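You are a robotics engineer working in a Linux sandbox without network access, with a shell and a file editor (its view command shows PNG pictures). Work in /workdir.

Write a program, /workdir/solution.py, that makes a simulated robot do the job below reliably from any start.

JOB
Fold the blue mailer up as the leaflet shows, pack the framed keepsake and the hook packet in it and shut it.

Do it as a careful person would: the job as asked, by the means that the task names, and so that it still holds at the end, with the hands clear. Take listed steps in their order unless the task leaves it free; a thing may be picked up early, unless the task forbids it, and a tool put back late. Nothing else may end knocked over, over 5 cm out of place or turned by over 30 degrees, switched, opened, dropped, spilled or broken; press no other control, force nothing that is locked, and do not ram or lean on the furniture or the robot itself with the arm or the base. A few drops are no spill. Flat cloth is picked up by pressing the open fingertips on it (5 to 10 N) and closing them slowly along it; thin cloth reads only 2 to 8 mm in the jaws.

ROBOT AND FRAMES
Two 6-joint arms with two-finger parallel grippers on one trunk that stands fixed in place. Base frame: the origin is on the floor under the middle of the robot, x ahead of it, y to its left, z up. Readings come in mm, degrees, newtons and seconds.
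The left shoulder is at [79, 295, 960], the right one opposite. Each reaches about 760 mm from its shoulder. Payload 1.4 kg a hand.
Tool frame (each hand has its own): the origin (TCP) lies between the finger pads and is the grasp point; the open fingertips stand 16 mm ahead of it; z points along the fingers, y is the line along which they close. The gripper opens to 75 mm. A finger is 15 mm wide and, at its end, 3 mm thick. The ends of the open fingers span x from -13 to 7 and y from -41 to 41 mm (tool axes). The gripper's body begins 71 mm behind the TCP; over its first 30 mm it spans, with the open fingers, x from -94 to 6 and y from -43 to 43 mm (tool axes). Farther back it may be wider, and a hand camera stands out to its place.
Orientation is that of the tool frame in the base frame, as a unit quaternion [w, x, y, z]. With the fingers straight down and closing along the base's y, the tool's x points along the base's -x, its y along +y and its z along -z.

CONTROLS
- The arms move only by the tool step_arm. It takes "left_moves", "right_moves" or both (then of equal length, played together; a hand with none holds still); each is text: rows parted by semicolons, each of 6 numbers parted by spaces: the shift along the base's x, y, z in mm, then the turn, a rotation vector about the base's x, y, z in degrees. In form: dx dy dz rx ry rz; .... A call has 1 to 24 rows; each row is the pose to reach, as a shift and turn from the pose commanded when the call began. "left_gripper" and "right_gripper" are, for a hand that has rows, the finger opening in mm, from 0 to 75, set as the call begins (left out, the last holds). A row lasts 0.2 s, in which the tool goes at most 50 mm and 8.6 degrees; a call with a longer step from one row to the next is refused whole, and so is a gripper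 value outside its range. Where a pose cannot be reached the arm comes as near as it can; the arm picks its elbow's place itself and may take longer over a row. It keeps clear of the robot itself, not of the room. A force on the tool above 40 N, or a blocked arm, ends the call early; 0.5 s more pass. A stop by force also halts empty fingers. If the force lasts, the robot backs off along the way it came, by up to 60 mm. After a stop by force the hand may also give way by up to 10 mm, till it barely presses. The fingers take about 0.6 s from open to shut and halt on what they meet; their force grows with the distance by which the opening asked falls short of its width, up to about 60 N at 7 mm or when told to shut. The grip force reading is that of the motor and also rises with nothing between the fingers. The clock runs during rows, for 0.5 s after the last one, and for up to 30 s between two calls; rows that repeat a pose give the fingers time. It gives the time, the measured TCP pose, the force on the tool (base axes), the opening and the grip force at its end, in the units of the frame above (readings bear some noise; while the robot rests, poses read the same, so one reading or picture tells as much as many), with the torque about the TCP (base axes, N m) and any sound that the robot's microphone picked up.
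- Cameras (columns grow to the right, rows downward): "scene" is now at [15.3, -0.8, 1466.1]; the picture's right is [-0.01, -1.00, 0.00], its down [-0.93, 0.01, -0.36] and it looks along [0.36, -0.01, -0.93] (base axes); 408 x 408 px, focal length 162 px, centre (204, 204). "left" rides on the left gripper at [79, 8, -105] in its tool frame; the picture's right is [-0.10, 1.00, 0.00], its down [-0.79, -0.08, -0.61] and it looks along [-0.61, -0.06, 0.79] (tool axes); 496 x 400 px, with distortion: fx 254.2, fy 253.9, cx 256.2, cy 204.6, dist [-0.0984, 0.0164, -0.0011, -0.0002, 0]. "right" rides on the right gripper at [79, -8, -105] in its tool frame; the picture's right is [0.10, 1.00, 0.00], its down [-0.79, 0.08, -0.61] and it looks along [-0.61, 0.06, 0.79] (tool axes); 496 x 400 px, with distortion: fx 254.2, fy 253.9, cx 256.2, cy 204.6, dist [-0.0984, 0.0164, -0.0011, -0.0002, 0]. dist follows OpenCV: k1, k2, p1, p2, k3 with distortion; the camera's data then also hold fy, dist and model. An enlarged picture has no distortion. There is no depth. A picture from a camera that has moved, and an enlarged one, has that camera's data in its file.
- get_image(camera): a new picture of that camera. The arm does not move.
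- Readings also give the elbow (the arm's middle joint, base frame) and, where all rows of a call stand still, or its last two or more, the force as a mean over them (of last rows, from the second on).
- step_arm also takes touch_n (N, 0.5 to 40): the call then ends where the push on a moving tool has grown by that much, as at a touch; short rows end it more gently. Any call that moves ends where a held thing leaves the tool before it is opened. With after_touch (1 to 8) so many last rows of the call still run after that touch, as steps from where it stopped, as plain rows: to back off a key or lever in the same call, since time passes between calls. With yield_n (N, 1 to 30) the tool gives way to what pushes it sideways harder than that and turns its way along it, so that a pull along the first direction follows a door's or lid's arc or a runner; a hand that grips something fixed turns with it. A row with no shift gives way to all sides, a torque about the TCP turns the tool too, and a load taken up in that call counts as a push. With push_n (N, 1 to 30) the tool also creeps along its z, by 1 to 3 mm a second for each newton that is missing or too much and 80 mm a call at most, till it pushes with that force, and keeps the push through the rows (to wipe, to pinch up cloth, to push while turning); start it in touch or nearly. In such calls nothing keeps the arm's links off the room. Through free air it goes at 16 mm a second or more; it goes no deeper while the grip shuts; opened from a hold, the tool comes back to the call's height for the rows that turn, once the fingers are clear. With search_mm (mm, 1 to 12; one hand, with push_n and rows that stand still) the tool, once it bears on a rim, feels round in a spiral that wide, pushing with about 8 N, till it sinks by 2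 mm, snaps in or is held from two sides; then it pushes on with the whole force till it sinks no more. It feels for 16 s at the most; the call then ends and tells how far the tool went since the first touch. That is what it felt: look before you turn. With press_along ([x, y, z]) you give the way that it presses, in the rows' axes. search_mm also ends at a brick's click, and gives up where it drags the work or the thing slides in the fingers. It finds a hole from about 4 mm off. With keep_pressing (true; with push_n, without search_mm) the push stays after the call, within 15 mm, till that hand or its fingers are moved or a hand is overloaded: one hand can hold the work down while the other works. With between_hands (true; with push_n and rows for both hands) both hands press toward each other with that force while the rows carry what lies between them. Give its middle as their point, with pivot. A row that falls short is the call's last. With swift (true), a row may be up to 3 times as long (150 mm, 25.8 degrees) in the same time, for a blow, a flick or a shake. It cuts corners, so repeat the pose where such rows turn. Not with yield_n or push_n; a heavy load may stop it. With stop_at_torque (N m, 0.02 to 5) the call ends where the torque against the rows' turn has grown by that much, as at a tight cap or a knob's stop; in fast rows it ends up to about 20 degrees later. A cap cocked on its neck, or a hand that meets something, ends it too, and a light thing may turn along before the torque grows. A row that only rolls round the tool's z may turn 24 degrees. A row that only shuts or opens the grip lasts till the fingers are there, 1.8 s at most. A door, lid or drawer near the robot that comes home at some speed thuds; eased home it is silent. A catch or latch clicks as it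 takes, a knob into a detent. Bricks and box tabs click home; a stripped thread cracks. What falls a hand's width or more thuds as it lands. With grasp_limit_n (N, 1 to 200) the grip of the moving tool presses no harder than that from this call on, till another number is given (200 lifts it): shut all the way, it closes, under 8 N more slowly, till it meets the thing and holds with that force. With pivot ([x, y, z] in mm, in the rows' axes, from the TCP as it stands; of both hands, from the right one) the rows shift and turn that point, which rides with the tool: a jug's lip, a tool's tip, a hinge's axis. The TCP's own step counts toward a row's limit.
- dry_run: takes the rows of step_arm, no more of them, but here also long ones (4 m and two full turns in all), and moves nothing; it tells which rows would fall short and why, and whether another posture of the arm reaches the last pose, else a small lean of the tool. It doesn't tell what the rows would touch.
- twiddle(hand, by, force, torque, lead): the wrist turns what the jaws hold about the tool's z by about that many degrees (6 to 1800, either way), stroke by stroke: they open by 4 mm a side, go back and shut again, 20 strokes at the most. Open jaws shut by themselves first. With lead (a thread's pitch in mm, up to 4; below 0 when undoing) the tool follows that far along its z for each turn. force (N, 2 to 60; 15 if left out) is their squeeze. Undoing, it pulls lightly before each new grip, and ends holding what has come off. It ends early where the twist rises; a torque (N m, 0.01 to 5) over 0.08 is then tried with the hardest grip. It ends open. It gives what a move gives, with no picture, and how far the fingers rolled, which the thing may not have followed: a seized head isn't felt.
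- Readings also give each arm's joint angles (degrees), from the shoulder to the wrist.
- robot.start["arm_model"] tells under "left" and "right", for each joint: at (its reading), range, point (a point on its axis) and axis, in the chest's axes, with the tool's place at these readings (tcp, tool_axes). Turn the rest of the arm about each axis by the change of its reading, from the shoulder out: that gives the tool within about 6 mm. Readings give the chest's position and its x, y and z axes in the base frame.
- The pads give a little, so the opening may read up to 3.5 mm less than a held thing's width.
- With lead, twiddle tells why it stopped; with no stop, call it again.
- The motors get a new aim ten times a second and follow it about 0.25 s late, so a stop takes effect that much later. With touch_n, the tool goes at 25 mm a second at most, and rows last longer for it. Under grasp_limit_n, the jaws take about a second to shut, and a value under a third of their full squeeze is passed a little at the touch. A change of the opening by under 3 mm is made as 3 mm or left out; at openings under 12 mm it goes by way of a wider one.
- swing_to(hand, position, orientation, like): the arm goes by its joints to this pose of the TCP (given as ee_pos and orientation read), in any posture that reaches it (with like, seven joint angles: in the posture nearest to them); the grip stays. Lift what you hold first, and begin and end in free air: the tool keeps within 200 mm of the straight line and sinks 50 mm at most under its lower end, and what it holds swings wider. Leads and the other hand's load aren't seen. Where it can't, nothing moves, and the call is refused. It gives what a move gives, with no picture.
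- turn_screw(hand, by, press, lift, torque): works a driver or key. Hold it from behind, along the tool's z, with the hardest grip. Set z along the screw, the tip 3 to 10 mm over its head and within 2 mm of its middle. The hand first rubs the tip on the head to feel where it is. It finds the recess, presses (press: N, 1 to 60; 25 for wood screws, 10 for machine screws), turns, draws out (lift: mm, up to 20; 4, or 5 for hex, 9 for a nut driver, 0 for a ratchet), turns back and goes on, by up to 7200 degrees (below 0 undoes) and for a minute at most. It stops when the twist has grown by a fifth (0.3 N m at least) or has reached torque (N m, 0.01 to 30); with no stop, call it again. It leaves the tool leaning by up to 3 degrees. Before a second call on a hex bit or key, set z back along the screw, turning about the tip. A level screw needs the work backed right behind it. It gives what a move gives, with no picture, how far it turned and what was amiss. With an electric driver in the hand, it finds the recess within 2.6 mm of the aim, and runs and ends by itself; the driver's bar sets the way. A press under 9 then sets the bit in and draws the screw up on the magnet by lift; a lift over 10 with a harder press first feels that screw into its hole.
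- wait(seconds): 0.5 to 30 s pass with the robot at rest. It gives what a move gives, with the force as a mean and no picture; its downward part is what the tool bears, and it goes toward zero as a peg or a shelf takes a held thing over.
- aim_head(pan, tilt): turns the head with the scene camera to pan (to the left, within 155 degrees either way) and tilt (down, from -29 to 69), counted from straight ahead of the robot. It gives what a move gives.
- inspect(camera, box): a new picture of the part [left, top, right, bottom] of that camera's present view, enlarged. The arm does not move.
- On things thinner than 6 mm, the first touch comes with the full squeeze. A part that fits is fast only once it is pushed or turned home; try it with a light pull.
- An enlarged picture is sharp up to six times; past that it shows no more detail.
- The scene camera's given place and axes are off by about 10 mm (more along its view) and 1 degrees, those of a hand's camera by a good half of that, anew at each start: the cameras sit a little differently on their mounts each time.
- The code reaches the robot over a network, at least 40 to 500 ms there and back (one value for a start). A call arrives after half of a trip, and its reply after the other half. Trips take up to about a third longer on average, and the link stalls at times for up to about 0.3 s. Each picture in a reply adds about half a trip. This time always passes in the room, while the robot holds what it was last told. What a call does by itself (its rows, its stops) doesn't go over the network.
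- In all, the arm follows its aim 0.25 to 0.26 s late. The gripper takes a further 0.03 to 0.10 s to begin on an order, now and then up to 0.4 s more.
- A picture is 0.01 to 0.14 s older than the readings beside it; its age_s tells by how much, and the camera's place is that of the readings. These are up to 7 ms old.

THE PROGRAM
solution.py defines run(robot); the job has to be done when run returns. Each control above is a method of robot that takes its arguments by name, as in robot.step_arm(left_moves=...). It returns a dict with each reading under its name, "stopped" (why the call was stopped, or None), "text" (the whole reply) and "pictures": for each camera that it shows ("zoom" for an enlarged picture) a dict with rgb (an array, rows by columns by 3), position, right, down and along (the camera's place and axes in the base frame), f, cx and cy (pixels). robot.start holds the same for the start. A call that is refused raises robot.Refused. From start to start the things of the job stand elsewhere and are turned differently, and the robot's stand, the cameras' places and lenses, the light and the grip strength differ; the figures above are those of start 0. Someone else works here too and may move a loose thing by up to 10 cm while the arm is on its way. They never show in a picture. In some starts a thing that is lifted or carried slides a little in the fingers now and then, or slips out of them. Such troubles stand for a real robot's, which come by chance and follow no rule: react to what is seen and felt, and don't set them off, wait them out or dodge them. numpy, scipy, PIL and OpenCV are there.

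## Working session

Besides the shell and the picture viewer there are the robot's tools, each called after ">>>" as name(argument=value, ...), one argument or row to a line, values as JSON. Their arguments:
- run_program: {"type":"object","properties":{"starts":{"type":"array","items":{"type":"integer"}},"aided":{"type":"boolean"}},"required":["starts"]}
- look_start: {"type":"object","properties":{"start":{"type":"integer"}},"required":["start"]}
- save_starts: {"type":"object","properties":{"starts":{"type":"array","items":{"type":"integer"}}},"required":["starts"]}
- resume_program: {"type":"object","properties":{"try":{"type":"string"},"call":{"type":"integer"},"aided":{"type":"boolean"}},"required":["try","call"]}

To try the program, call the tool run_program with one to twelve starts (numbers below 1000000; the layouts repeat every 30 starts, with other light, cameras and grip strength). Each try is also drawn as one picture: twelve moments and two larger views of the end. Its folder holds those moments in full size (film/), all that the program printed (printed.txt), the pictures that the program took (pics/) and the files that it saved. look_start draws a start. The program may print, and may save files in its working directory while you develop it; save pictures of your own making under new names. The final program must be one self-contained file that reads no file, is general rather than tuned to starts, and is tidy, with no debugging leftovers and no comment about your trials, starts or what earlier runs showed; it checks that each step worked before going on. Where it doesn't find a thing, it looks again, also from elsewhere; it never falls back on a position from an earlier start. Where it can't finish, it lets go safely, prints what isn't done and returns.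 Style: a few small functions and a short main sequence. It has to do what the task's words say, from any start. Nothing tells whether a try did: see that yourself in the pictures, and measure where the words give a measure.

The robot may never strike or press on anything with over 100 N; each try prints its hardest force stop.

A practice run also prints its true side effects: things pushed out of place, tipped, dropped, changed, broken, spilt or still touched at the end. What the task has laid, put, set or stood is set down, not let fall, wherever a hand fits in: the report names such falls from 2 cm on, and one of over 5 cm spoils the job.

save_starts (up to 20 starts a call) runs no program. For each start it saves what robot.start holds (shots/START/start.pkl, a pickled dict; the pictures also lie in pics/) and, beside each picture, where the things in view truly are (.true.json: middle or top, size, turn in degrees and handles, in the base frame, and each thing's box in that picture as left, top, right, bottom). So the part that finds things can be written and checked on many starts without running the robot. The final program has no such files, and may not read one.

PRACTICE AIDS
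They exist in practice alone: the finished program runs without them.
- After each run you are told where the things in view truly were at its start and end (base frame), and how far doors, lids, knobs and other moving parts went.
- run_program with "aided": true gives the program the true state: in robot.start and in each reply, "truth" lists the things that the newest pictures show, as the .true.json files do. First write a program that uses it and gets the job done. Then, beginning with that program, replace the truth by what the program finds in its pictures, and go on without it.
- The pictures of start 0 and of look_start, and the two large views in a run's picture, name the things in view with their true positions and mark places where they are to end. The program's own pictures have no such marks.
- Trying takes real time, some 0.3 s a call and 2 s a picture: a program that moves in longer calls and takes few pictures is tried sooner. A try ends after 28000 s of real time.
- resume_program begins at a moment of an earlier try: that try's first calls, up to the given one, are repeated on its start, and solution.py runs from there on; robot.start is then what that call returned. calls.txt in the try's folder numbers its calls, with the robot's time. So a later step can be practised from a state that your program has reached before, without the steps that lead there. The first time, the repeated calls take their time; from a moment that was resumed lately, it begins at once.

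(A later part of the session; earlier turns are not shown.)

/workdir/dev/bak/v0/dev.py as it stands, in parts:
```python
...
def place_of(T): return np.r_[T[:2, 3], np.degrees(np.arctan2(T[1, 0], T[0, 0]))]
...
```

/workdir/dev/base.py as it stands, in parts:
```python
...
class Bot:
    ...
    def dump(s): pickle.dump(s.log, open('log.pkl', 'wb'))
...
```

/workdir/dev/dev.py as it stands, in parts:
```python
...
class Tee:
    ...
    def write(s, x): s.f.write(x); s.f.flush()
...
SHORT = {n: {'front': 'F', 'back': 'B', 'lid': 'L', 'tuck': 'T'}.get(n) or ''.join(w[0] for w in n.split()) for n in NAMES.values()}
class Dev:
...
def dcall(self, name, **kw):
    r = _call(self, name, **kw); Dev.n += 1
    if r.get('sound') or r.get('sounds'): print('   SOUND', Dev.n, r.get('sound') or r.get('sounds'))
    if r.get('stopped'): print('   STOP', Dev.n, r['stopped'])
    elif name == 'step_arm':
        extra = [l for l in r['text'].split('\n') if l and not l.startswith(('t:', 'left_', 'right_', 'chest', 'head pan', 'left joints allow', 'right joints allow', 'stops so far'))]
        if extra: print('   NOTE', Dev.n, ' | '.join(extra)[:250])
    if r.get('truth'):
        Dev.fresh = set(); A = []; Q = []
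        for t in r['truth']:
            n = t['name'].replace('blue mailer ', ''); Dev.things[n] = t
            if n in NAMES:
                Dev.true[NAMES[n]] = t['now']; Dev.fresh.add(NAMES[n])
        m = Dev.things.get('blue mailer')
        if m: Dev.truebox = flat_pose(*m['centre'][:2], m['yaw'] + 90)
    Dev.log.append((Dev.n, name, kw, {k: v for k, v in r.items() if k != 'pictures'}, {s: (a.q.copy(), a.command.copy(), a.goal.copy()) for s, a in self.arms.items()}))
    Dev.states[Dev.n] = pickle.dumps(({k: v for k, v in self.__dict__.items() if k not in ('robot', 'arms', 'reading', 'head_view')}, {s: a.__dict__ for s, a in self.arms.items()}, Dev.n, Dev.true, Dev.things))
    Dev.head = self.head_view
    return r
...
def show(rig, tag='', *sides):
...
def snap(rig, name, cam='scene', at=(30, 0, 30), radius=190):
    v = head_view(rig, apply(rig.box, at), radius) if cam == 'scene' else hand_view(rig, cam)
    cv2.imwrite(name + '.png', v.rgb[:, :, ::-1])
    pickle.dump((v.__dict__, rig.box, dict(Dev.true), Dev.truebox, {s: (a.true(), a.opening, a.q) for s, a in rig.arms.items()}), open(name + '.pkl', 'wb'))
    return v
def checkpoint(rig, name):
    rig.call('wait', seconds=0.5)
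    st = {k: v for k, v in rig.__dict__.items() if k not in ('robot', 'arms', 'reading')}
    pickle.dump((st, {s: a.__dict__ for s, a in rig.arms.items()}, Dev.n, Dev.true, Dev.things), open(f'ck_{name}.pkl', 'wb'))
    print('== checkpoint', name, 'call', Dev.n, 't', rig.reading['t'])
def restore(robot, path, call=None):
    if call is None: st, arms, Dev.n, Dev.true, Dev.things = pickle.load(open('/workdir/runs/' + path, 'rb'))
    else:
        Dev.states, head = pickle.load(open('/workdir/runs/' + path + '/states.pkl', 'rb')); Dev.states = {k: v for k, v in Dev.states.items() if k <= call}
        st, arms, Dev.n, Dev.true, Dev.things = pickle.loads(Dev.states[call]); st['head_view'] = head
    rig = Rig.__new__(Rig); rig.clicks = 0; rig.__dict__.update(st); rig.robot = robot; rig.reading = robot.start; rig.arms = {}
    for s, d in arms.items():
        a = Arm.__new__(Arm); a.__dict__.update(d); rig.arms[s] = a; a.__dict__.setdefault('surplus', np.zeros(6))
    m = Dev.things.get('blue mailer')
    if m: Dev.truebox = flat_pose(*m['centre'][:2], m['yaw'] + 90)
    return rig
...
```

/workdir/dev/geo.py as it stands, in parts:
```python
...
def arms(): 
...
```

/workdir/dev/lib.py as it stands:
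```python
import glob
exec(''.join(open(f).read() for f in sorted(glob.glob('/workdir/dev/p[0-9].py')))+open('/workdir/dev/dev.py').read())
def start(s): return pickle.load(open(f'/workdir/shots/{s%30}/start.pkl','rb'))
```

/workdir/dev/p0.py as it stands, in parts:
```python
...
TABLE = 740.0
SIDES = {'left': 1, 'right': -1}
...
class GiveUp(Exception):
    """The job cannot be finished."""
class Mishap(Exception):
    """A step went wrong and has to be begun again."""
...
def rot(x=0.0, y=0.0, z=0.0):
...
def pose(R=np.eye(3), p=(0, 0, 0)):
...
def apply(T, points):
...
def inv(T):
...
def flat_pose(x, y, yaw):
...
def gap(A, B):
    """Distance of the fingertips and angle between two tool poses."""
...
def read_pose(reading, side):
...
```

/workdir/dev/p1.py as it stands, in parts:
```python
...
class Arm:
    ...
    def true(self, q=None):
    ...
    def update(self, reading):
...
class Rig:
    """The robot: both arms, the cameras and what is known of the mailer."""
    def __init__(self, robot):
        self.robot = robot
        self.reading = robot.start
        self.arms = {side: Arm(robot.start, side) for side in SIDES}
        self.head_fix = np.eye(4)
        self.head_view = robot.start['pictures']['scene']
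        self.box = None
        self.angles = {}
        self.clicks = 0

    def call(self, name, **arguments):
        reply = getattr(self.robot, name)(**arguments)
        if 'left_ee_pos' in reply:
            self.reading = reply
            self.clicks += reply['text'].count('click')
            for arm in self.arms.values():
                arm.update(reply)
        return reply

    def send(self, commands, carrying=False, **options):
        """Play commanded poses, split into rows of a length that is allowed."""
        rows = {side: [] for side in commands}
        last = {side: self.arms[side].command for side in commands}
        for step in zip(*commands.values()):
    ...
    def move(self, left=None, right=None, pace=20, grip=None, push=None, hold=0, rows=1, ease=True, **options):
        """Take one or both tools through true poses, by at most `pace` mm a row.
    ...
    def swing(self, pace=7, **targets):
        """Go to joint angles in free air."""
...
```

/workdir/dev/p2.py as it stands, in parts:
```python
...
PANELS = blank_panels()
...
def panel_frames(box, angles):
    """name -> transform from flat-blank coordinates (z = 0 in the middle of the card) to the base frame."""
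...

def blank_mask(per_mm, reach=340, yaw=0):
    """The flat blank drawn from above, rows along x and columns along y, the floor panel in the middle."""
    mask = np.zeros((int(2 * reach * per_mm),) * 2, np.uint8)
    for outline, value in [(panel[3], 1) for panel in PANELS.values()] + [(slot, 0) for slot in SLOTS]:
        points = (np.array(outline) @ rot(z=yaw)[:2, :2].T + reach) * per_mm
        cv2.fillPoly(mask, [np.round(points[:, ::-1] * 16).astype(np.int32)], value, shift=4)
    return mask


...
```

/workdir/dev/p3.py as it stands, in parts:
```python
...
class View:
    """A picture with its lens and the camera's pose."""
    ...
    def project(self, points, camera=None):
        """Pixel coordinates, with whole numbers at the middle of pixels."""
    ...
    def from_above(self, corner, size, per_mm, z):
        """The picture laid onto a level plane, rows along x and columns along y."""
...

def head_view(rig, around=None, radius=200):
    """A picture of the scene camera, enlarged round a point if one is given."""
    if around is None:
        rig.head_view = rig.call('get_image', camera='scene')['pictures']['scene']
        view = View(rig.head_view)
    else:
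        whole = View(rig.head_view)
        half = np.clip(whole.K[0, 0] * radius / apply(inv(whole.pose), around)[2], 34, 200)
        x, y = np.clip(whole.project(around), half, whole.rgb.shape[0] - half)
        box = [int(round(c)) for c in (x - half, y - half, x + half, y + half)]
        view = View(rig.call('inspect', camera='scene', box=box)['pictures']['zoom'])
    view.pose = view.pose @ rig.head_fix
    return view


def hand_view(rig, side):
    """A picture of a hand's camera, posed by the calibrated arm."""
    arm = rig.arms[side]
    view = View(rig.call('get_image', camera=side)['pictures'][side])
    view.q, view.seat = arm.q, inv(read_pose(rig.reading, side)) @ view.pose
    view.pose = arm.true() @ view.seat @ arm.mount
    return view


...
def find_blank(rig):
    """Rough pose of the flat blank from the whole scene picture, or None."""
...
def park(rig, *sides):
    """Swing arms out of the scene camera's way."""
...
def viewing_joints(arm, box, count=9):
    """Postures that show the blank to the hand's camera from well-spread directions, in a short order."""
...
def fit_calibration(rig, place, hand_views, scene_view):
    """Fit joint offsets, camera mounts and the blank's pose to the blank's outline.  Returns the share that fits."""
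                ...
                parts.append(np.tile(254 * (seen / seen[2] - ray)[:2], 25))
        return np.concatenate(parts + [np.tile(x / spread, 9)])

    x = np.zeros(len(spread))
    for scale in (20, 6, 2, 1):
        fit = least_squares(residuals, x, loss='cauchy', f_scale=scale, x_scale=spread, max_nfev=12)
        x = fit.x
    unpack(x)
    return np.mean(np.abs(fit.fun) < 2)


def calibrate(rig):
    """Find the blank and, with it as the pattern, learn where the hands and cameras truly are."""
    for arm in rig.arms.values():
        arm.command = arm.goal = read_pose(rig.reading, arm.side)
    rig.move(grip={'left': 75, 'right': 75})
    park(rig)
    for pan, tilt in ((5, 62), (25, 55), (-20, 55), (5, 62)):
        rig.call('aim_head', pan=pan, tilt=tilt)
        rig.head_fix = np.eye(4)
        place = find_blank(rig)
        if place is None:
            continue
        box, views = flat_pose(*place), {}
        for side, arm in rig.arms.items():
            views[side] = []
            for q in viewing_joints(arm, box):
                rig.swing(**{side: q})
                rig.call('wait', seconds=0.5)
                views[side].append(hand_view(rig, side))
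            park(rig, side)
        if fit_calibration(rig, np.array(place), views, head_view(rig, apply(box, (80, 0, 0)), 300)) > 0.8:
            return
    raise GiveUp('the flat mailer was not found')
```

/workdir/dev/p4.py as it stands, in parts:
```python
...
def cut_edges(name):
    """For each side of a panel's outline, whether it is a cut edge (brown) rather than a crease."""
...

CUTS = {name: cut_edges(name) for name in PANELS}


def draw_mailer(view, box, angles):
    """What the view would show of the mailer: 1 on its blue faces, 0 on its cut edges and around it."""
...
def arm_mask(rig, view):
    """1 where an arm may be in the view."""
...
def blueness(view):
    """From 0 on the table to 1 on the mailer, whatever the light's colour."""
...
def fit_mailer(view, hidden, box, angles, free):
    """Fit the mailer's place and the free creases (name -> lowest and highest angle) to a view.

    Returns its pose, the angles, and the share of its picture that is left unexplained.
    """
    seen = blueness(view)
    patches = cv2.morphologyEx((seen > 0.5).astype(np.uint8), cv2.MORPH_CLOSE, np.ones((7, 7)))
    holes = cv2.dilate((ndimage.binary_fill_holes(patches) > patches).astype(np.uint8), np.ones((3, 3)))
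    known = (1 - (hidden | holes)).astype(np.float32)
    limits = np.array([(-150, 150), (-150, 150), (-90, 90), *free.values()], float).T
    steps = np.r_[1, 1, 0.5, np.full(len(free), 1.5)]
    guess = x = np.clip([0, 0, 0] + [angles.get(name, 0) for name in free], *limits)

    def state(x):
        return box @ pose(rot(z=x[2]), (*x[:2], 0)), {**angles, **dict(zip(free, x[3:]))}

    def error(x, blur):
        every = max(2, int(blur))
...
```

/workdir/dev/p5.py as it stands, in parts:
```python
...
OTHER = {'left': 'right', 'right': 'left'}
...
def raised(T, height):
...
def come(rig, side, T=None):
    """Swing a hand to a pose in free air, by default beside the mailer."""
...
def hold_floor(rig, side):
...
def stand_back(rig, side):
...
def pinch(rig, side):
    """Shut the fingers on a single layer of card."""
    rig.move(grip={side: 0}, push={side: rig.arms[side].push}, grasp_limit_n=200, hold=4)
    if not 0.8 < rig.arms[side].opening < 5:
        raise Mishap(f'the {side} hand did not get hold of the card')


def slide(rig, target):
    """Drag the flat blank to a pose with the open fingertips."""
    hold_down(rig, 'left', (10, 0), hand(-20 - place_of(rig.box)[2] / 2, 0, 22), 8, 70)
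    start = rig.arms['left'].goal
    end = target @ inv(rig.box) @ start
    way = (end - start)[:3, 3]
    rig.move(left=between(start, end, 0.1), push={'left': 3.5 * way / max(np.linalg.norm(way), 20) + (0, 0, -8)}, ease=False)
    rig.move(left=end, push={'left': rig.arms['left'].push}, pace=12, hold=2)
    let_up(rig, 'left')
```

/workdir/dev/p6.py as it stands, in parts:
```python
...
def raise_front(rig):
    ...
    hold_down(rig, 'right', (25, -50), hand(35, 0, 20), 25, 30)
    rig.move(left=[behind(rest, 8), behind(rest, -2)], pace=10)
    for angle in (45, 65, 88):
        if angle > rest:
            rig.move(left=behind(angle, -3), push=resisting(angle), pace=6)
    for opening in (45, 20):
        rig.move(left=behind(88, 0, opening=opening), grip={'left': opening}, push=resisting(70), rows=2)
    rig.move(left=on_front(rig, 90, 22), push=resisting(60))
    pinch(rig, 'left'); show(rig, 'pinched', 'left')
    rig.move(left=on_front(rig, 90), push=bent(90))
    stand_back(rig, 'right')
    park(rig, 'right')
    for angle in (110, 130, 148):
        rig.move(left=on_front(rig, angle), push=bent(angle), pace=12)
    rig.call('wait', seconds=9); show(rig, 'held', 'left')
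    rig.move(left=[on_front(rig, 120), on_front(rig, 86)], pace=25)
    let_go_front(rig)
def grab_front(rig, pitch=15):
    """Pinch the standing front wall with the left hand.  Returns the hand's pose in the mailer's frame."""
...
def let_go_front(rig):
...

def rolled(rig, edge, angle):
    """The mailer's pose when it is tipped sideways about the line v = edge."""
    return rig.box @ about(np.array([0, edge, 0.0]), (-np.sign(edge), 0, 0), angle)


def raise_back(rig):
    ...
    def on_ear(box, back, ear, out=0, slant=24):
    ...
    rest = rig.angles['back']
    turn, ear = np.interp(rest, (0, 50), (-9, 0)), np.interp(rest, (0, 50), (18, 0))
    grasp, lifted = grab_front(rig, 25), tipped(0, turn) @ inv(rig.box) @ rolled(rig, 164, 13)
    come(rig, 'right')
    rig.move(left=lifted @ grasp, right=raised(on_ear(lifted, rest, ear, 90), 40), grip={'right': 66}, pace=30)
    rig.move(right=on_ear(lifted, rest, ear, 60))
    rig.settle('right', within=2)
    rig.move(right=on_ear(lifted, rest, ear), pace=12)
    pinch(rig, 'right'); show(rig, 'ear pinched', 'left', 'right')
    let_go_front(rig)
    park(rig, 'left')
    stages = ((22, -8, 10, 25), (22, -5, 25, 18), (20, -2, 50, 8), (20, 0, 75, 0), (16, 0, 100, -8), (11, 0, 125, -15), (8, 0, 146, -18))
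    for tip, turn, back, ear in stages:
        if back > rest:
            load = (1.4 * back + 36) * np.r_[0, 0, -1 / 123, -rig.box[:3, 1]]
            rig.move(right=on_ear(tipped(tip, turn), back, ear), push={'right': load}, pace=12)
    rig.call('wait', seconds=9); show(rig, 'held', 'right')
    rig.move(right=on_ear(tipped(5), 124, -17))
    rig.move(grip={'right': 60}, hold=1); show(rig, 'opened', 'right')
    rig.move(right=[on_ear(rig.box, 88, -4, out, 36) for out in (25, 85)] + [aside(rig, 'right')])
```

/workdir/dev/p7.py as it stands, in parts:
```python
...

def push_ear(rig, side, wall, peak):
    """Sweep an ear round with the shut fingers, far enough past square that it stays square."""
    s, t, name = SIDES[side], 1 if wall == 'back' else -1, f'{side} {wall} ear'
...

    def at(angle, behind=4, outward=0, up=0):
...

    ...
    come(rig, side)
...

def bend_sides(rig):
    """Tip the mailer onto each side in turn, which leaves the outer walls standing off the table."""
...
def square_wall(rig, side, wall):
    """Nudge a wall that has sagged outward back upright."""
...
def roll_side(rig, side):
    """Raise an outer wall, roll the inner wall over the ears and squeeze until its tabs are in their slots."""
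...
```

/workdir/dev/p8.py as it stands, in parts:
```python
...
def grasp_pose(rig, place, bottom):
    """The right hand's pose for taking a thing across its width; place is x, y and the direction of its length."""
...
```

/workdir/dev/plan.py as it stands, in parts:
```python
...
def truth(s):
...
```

View /tmp/m.png

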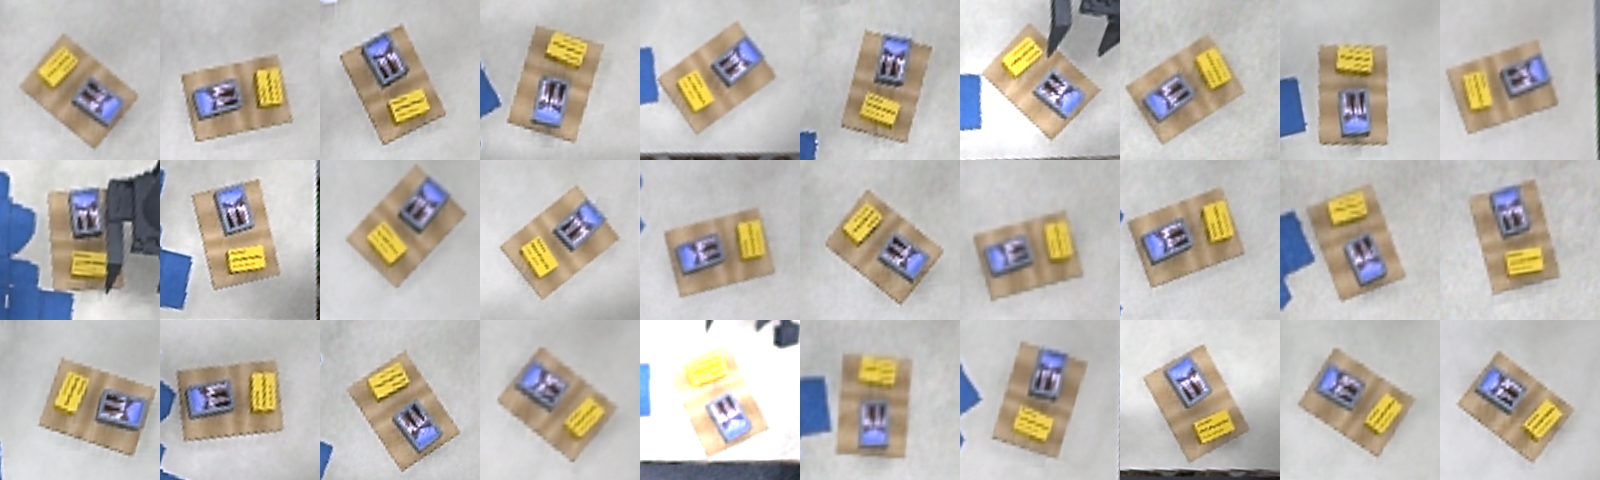

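```bash
cd /workdir/dev; python3 - <<'E'
s=open('p3.py').read()
a=s.index('def head_view'); b=s.index('def hand_view')
s=s[:a]+'''def head_view(rig, points=None, margin=0):
    """A picture of the scene camera: all of it, or enlarged round some points."""
    if points is None:
        rig.whole = view = View(rig.call('get_image', camera='scene')['pictures']['scene'])
        return view
    pixels = rig.whole.project(np.reshape(points, (-1, 3)), rig.whole.pose @ rig.head_fix)
    half = np.clip(np.ptp(pixels, axis=0).max() / 2 + margin / 5, 34, 200)
    x, y = np.clip((pixels.min(0) + pixels.max(0)) / 2, half, len(rig.whole.rgb) - half)
    box = [int(round(c)) for c in (x - half, y - half, x + half, y + half)]
    view = View(rig.call('inspect', camera='scene', box=box)['pictures']['zoom'])
    view.pose = view.pose @ rig.head_fix
    return view


'''+s[b:]
a=s.index('def calibrate')
s=s[:a]+'''def calibrate(rig):
    """Find the blank and, with it as the pattern, learn where the hands and cameras truly are."""
    rig.move(grip={'left': 75, 'right': 75})
    park(rig)
    for pan, tilt in ((5, 62), (5, 62), (25, 55), (-20, 55), (5, 62)):
        rig.call('aim_head', pan=pan, tilt=tilt)
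        rig.head_fix = np.eye(4)
        place = find_blank(rig)
        if place is None:
            continue
        box, views = flat_pose(*place), {}
        for side, arm in rig.arms.items():
            views[side] = []
            for q in viewing_joints(arm, box):
                rig.swing(**{side: q})
                rig.call('wait', seconds=0.5)
                views[side].append(hand_view(rig, side))
            park(rig, side)
        scene, again = head_view(rig, mailer_corners(box, {}), 50), find_blank(rig)
        unmoved = again is not None and np.abs(np.subtract(again, place)).max() < 8
        if unmoved and fit_calibration(rig, np.array(place), views, scene) > 0.8:
            return
    raise GiveUp('finding the flat mailer')
'''
s=s.replace("    return np.mean(np.abs(fit.fun) < 2)","    print('calibration share %.2f' % np.mean(np.abs(fit.fun) < 2), np.round(x[9:15], 1), np.round(x[26:32], 1))\n    return np.mean(np.abs(fit.fun) < 2)")
open('p3.py','w').write(s)

s=open('p2.py').read()
s=s.replace('''def blank_mask(''','''def mailer_corners(box, angles):
    return np.vstack([apply(frame, [(u, v, 0) for u, v in PANELS[name][3]]) for name, frame in panel_frames(box, angles).items()])


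def blank_mask(''')
open('p2.py','w').write(s)

s=open('p1.py').read()
s=s.replace("""        self.head_fix = np.eye(4)
        self.head_view = robot.start['pictures']['scene']
        self.box = None
        self.angles = {}
        self.clicks = 0
""","""        for arm in self.arms.values():
            arm.update(robot.start)
            arm.command = arm.goal = read_pose(robot.start, arm.side)
        self.whole, self.head_fix = None, np.eye(4)   # the scene camera's full view and the correction of its pose
        self.edge, self.room = None, None             # the table's front edge and the map of free room on it
        self.box, self.angles = None, dict.fromkeys(PANELS, 0.0)
        self.clicks = 0
""")
open('p1.py','w').write(s)

s=open('p4.py').read()
s=s.replace('''CUTS = {name: cut_edges(name) for name in PANELS}
''','''CUTS = {name: cut_edges(name) for name in PANELS}
TRAVEL = {'front': (0, 115), 'back': (0, 115), 'ear': (-20, 115), 'outer': (0, 95), 'rim': (0, 100), 'inner': (0, 105),
          'wing': (-15, 115), 'lid': (-20, 93), 'tuck': (-10, 100)}
''')
s=s.replace('''    """Fit the mailer's place and the free creases (name -> lowest and highest angle) to a view.
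''','''    """Fit the mailer's place and the angles of the free creases to a view.
''').replace("(-90, 90), *free.values()], float).T","(-90, 90)] + [TRAVEL[name.split()[-1]] for name in free], float).T")
s+='''


def search_mailer(view, hidden, box, angles):
    """The pose round about the known one at which the mailer would cover most of the blue in a view."""
    score = (2 * blueness(view) - 1) * (1 - hidden)
    poses = [box @ pose(rot(z=yaw), (u, v, 0)) for u in range(-140, 141, 35) for v in range(-140, 141, 35) for yaw in range(-45, 46, 15)]
    return max(poses, key=lambda T: (draw_mailer(view, T, angles) * score).sum())


def look(rig, free=(), *outcomes):
    """With the hands out of the way, find the mailer's place and free creases anew; outcomes are likely new angles."""
    park(rig)
    guesses = [{**rig.angles, **outcome} for outcome in (*outcomes, {})]
    corners, fits = np.vstack([mailer_corners(rig.box, angles) for angles in guesses]), []
    for wide in (False, True):
        view = head_view(rig, corners, 170 if wide else 45)
        hidden = arm_mask(rig, view)
        for angles in guesses:
            box = search_mailer(view, hidden, rig.box, angles) if wide else rig.box
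            fits.append(fit_mailer(view, hidden, box, angles, free))
            if fits[-1][2] < 0.004:
                break
        box, angles, unexplained = min(fits, key=lambda fit: fit[2])
        if unexplained < 0.025:
            break
    seen(rig, view, box, angles, free, unexplained)
    if unexplained > 0.15:
        raise GiveUp('keeping sight of the mailer')
    rig.box, rig.angles = box, angles
    if wide:
        rig.box, rig.angles, _ = fit_mailer(view := head_view(rig, mailer_corners(box, angles), 45), arm_mask(rig, view), box, angles, free)


def confirm(rig):
    """With a hand about to touch the mailer, make sure that it is still where it was seen."""
    view = head_view(rig, mailer_corners(rig.box, rig.angles), 45)
    box, _, unexplained = fit_mailer(view, arm_mask(rig, view), rig.box, rig.angles, ())
    seen(rig, view, box, rig.angles, None, unexplained)
    if (np.abs(place_of(inv(rig.box) @ box)) > (7, 7, 3.5)).any() or unexplained > 0.12:
        raise Mishap('the mailer is no longer where it was')


# ---------------------------------------------------------------- the table

MAP_CORNER, MAP_SIZE, MAP_STEP = np.array([120, -620]), (800, 1240), 4


def tints(rgb):
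    """Redness, blueness and brightness of each pixel, as logarithms, relative to the bare table."""
    logs = np.log(cv2.GaussianBlur(rgb.astype(np.float32), (0, 0), 0.8) + 4)
    tint = np.dstack([logs[..., 0] - logs[..., 1], logs[..., 2] - logs[..., 1], logs[..., 1]])
    pale = tint[(tint[..., 2] > np.percentile(tint[..., 2], 60)) & (np.abs(tint[..., :2] - (0, -0.15)) < 0.25).all(2)]
    table = np.median(pale, axis=0) if len(pale) else np.median(tint, axis=(0, 1))
    return np.moveaxis(tint - table, 2, 0)


def is_table(red, blue, bright):
    return (np.abs(red) < 0.09) & (np.abs(blue) < 0.12) & (bright > -0.5)


def survey(rig):
    """Find the table's front edge, and map how far each place on it is from anything but the mailer."""
    view = head_view(rig, [(200, y, TABLE) for y in (-480, 480)], 20)
    bare = is_table(*tints(view.from_above(MAP_CORNER, MAP_SIZE, 1 / MAP_STEP, TABLE)))
    view.rgb = cv2.dilate(draw_mailer(view, rig.box, rig.angles), np.ones((9, 9)))
    free = (bare | (view.from_above(MAP_CORNER, MAP_SIZE, 1 / MAP_STEP, TABLE) > 0.5)).astype(np.uint8)
    first = int(np.median(np.argmax(cv2.erode(free, np.ones((12, 1)), anchor=(0, 0))[:, 80:240], axis=0)))
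    free[:first + 5] = 1
    rig.edge = MAP_CORNER[0] + MAP_STEP * first
    rig.room = MAP_STEP * ndimage.distance_transform_edt(cv2.morphologyEx(free, cv2.MORPH_CLOSE, np.ones((3, 3))))
    cv2.imwrite('room.png', np.clip(rig.room * 2 + 60 * free, 0, 255).astype(np.uint8)[::-1, ::-1])


def room_at(rig, points):
    return ndimage.map_coordinates(rig.room, ((np.asarray(points)[:, :2] - MAP_CORNER) / MAP_STEP).T, order=1, mode='nearest').min()


def best_place(rig, ideal):
    """The pose near the ideal x and y where the mailer stands safely on the table, with room to work round it."""
    corners = mailer_corners(np.eye(4), rig.angles)
    low = corners[corners[:, 2] < 30]
    border = np.vstack([(1 - t) * low + t * low[:, None] for t in (0, 0.25, 0.5)]).reshape(-1, 3)
    border = np.unique(np.round(border / 12) * 12, axis=0)
    hand_room = np.array([(u, low[:, 1].min() - 35, 0) for u in (-40, 0, 40)])

    def cost(place):
        on_way = min(room_at(rig, apply(flat_pose(*(place_of(rig.box) * (1 - t) + t * np.r_[place, 0])), border)) for t in (0.4, 0.7))
        there = room_at(rig, apply(flat_pose(*place, 0), np.vstack([border, hand_room])))
        return (((place - ideal) / (20, 50)) ** 2).sum() + (max(0, 25 - there) / 4) ** 2 + (max(0, 6 - on_way) / 2) ** 2

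    places = [np.array([x, y]) for x in range(max(340, rig.edge + 62), max(430, rig.edge + 80), 8) for y in range(20, 260, 12)]
    return flat_pose(*min(places, key=cost), 0)
'''
open('p4.py','w').write(s)

s=open('p5.py').read()
s=s.replace('''    """Shut the fingers on a single layer of card."""
    rig.move(grip={side: 0}, push={side: rig.arms[side].push}, grasp_limit_n=200, hold=4)
''','''    """Shut the fingers on a single layer of card."""
    rig.move(grip={side: 0}, push={side: rig.arms[side].push}, grasp_limit_n=200, hold=4); show(rig, 'pinch %.1f' % rig.arms[side].opening, side)
''')
s=s.replace('''def slide(rig, target):''','''def withdraw(rig):
    """Take off all pressure, let go of any card and draw both hands back the way they came."""
    for side, arm in rig.arms.items():
        if arm.push.any():
            rig.move(rows=4, **{side: arm.goal})
    for side, arm in rig.arms.items():
        if np.linalg.norm(apply(inv(rig.box), arm.goal[:3, 3])[:2]) < 400 or arm.goal[2, 3] < TABLE + 100:
            rig.move(grip={side: max(arm.opening, 20)}, grasp_limit_n=200, hold=2)
            back = arm.goal @ pose(p=(0, 0, -45))
            rig.move(**{side: [back, raised(back, max(0, TABLE + 130 - back[2, 3]))]})


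def slide(rig, target):''')
open('p5.py','w').write(s)

s=open('p6.py').read()
s=s.replace("    pinch(rig, 'left'); show(rig, 'pinched', 'left')","    pinch(rig, 'left')")
s=s.replace("""    pinch(rig, 'right'); show(rig, 'ear pinched', 'left', 'right')
""","""    try:
        pinch(rig, 'right')
    except Mishap:
        rig.move(right=on_ear(lifted, rest, ear, 90), grip={'right': 30})
        rig.move(left=rig.box @ grasp)
        raise
""")
s=s.replace('''def rolled(rig''','''def carry(rig, target):
    """Slide the mailer to a pose by its standing front wall."""
    rig.move(left=target @ grab_front(rig), pace=12, hold=1)
    let_go_front(rig)


def rolled(rig''')
open('p6.py','w').write(s)

s=open('p7.py').read()
s=s.replace('''def bend_sides''','''def fold_ears(rig, side):
    hold_floor(rig, OTHER[side])
    for wall in ('back', 'front'):
        if rig.angles[f'{side} {wall} ear'] < EAR_IN:
            push_ear(rig, side, wall, 146)
    stand_back(rig, OTHER[side])


def bend_sides''').replace('def push_ear','''EAR_IN = 72
LOCKED = {'outer': 90, 'rim': 81, 'inner': 99, 'front ear': 90, 'back ear': 90}


def push_ear''',1)
s+='''


def lock_side(rig, side):
    """Square the front and back walls, then roll one side wall over their ears until it clicks."""
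    hold_floor(rig, OTHER[side])
    for wall in ('back', 'front'):
        if rig.angles[wall] < 84 and side == 'right':
            square_wall(rig, side, wall)
    clicked = roll_side(rig, side); show(rig, 'clicked %s' % clicked)
    stand_back(rig, OTHER[side])
    if clicked:
        rig.locked.add(side)
        rig.angles.update({f'{side} {name}': angle for name, angle in LOCKED.items()}, front=88, back=88)
'''
open('p7.py','w').write(s)
s=open('p1.py').read()
s=s.replace("        self.clicks = 0\n","        self.clicks, self.locked = 0, set()\n")
open('p1.py','w').write(s)
E
cat > p9.py <<'E'


# ---------------------------------------------------------------- the job

def both(*names):
    return [f'{side} {name}' for side in SIDES for name in names]


def position(rig, ideal):
    """Bring the mailer to where both arms can work on it."""
    target = best_place(rig, ideal)
    for _ in range(4):
        if (np.abs(place_of(rig.box) - place_of(target)) < (12, 22, 4)).all():
            return
        print('position', place_of(rig.box), '->', place_of(target), 'edge', rig.edge)
        try:
            (carry if rig.angles['front'] > 60 else slide)(rig, target)
            rig.box = target
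        except Mishap as mishap:
            print('Trying again:', mishap)
            withdraw(rig)
        look(rig)


def achieve(rig, what, step, done, ideal, free, *outcomes, tries=4):
    """Repeat a step, looking at the mailer after each go, until it is done."""
    for _ in range(tries):
        if done():
            return
        position(rig, ideal)
        print('==', what, Dev.n)
        try:
            step(rig)
        except Mishap as mishap:
            print('Trying again:', mishap)
            withdraw(rig)
        look(rig, free() if callable(free) else free, *outcomes)
    if not done():
        raise GiveUp(what)


def folded(rig, least, *names):
    return lambda: min(rig.angles[name] for name in names) >= least


def fold_walls(rig):
    def front(rig):
        (prise_front if rig.angles['front'] < 13 else raise_front)(rig)

    ideal, ears = (385, 90), both('front ear', 'back ear')
    achieve(rig, 'raising the front wall', front, folded(rig, 68, 'front'), ideal, ['front'], {'front': 25}, {'front': 84}, tries=7)
    achieve(rig, 'raising the back wall', raise_back, folded(rig, 70, 'back'), ideal, ['back', 'front', 'lid', *ears], {'back': 84})
    ideal = (395, 90)
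    for side in ('right', 'left'):
        pair = [name for name in ears if side in name]
        achieve(rig, f'folding the {side} ears in', lambda rig: fold_ears(rig, side), folded(rig, EAR_IN, *pair), ideal,
                ['back', 'front', *pair], dict.fromkeys(pair, 86))


def fold_sides(rig):
    ideal = (395, 90)
    achieve(rig, 'raising the side walls', bend_sides, folded(rig, 15, *both('outer')), ideal,
            ['back', 'front', *both('outer')], dict.fromkeys(both('outer'), 22))
    for side in ('right', 'left'):
        chain = [f'{side} {name}' for name in ('outer', 'rim', 'inner')]
        achieve(rig, f'locking the {side} wall', lambda rig: lock_side(rig, side), lambda: side in rig.locked, ideal,
                lambda: ['lid'] if side in rig.locked else chain, tries=1)
E
python3 - <<'E'
s=open('/workdir/dev/dev.py').read()
s=s.replace("('robot', 'arms', 'reading', 'head_view')","('robot', 'arms', 'reading', 'whole', 'room')").replace("Dev.head = self.head_view","Dev.head = (self.whole.__dict__ if self.whole else None, self.room)")
s=s.replace("st['head_view'] = head","w = View.__new__(View); w.__dict__.update(head[0]); st.update(whole=w, room=head[1])")
a=s.index('def checkpoint'); b=s.index('def restore'); s=s[:a]+s[b:]
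s=s.replace("v = head_view(rig, apply(rig.box, at), radius) if","v = head_view(rig, apply(rig.box, at), radius) if")
s+='''
def seen(rig, view, box, angles, free, bad):
    """log a vision result against the truth"""
    t = Dev.truebox
    line = '#%d %s bad %.3f' % (Dev.n, 'confirm' if free is None else 'look', bad)
    d = place_of(inv(rig.box) @ box)
    if free is not None: line += ' at %s' % np.round(place_of(box)).astype(int)
    line += ' moved %s' % d
    if t is not None:
        if not hasattr(rig, 'gauge'): rig.gauge = inv(t) @ rig.box
        line += ' err %s' % place_of(inv(t @ rig.gauge) @ box)
        if free is not None: line += ' | ' + ' '.join('%s=%d(%+d%s)' % (SHORT[n], round(angles[n]), round(angles[n] - Dev.true.get(n, 0)), '' if n in Dev.fresh else '?') for n in PANELS if n in free or abs(angles[n] - Dev.true.get(n, 0)) > 6)
    elif free: line += ' | ' + ' '.join('%s=%d' % (SHORT[n], round(angles[n])) for n in free)
    if free is not None or bad > 0.02 or (np.abs(d) > (3, 3, 1.5)).any(): print(line)
    name = 'v%03d' % Dev.n
    pickle.dump((view.__dict__, rig.box, dict(rig.angles), box, angles, free, dict(Dev.true), t, {s: a.__dict__ for s, a in rig.arms.items()}), open(name + '.pkl', 'wb'))
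    im = view.rgb.copy(); im[cv2.Canny((draw_mailer(view, box, angles) * 255).astype(np.uint8), 100, 200) > 0] = (255, 0, 0)
    cv2.imwrite(name + '.png', im[:, :, ::-1])
'''
open('/workdir/dev/dev.py','w').write(s)
E
cat > e30.py <<'E'
def goods_pictures(rig):
    for n,turn in (('framed keepsake',90),('hook packet',0)):
        t=Dev.things[n]
        if turn:
            for tag,v in (('wide',head_view(rig,[(x,y,TABLE) for x in (250,700) for y in (-480,250)])),('near',head_view(rig,t['centre'],170))):
                pickle.dump((v.__dict__,Dev.things,{s: a.__dict__ for s, a in rig.arms.items()},rig.box),open('g_%s.pkl'%tag,'wb'))
        g=grasp_pose(rig,(*t['centre'][:2],t['yaw']+turn),746)
        come(rig,'right',raised(g,90)); rig.call('wait',seconds=.5); v=hand_view(rig,'right')
        pickle.dump((v.__dict__,Dev.things,{s: a.__dict__ for s, a in rig.arms.items()},rig.box),open('g_%s.pkl'%n.split()[1],'wb'))
        print(n,'miss',np.array(gap(rig.arms['right'].true(),raised(g,90))))
    park(rig,'right')
def main(robot):
    rig=Rig(robot); calibrate(rig); print('calibrated',Dev.n,place_of(rig.box),place_of(inv(Dev.truebox)@rig.box))
    look(rig); survey(rig); goods_pictures(rig)
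    fold_walls(rig); fold_sides(rig); print('END',Dev.n)
E
./mk.sh e30.py; python3 - <<'E'
exec(open('/workdir/dev/plan.py').read().split("if __name__")[0])
os.chdir('/tmp')
# offline check of survey and planner on start pictures
ims=[]
for s in (9,12,14,17,23,26,29):
    st=start(s); tr=truth(s); m=tr['blue mailer']
    class R: start=st
    rig=Rig(R); rig.box=flat_pose(*m['centre'][:2],m['yaw']+90)
    head_view=lambda *a:View(st['pictures']['scene'])
    survey(rig); t=time.time(); print(s,rig.edge,place_of(rig.box),place_of(best_place(rig,(385,90))),time.time()-t); ims.append(cv2.imread('room.png'))
cv2.imwrite('/tmp/m.png',np.vstack([np.hstack(ims[:4]),np.hstack(ims[3:])]))
E
```

```text
9 288 [445. 162. -24.] [382. 104.   0.] 0.048075199127197266
12 368 [490. 263. -11.] [430. 152.   0.] 0.024977922439575195
14 280 [459. 122. -37.] [382.  92.   0.] 0.05261063575744629
17 300 [428.  74. -30.] [386. 104.   0.] 0.044545888900756836
23 328 [456.  99.   0.] [390.  92.   0.] 0.030784130096435547
26 248 [461.  68.  34.] [388.  92.   0.] 0.058014631271362305
29 292 [438. 134.  26.] [386.  92.   0.] 0.04852938652038574
```

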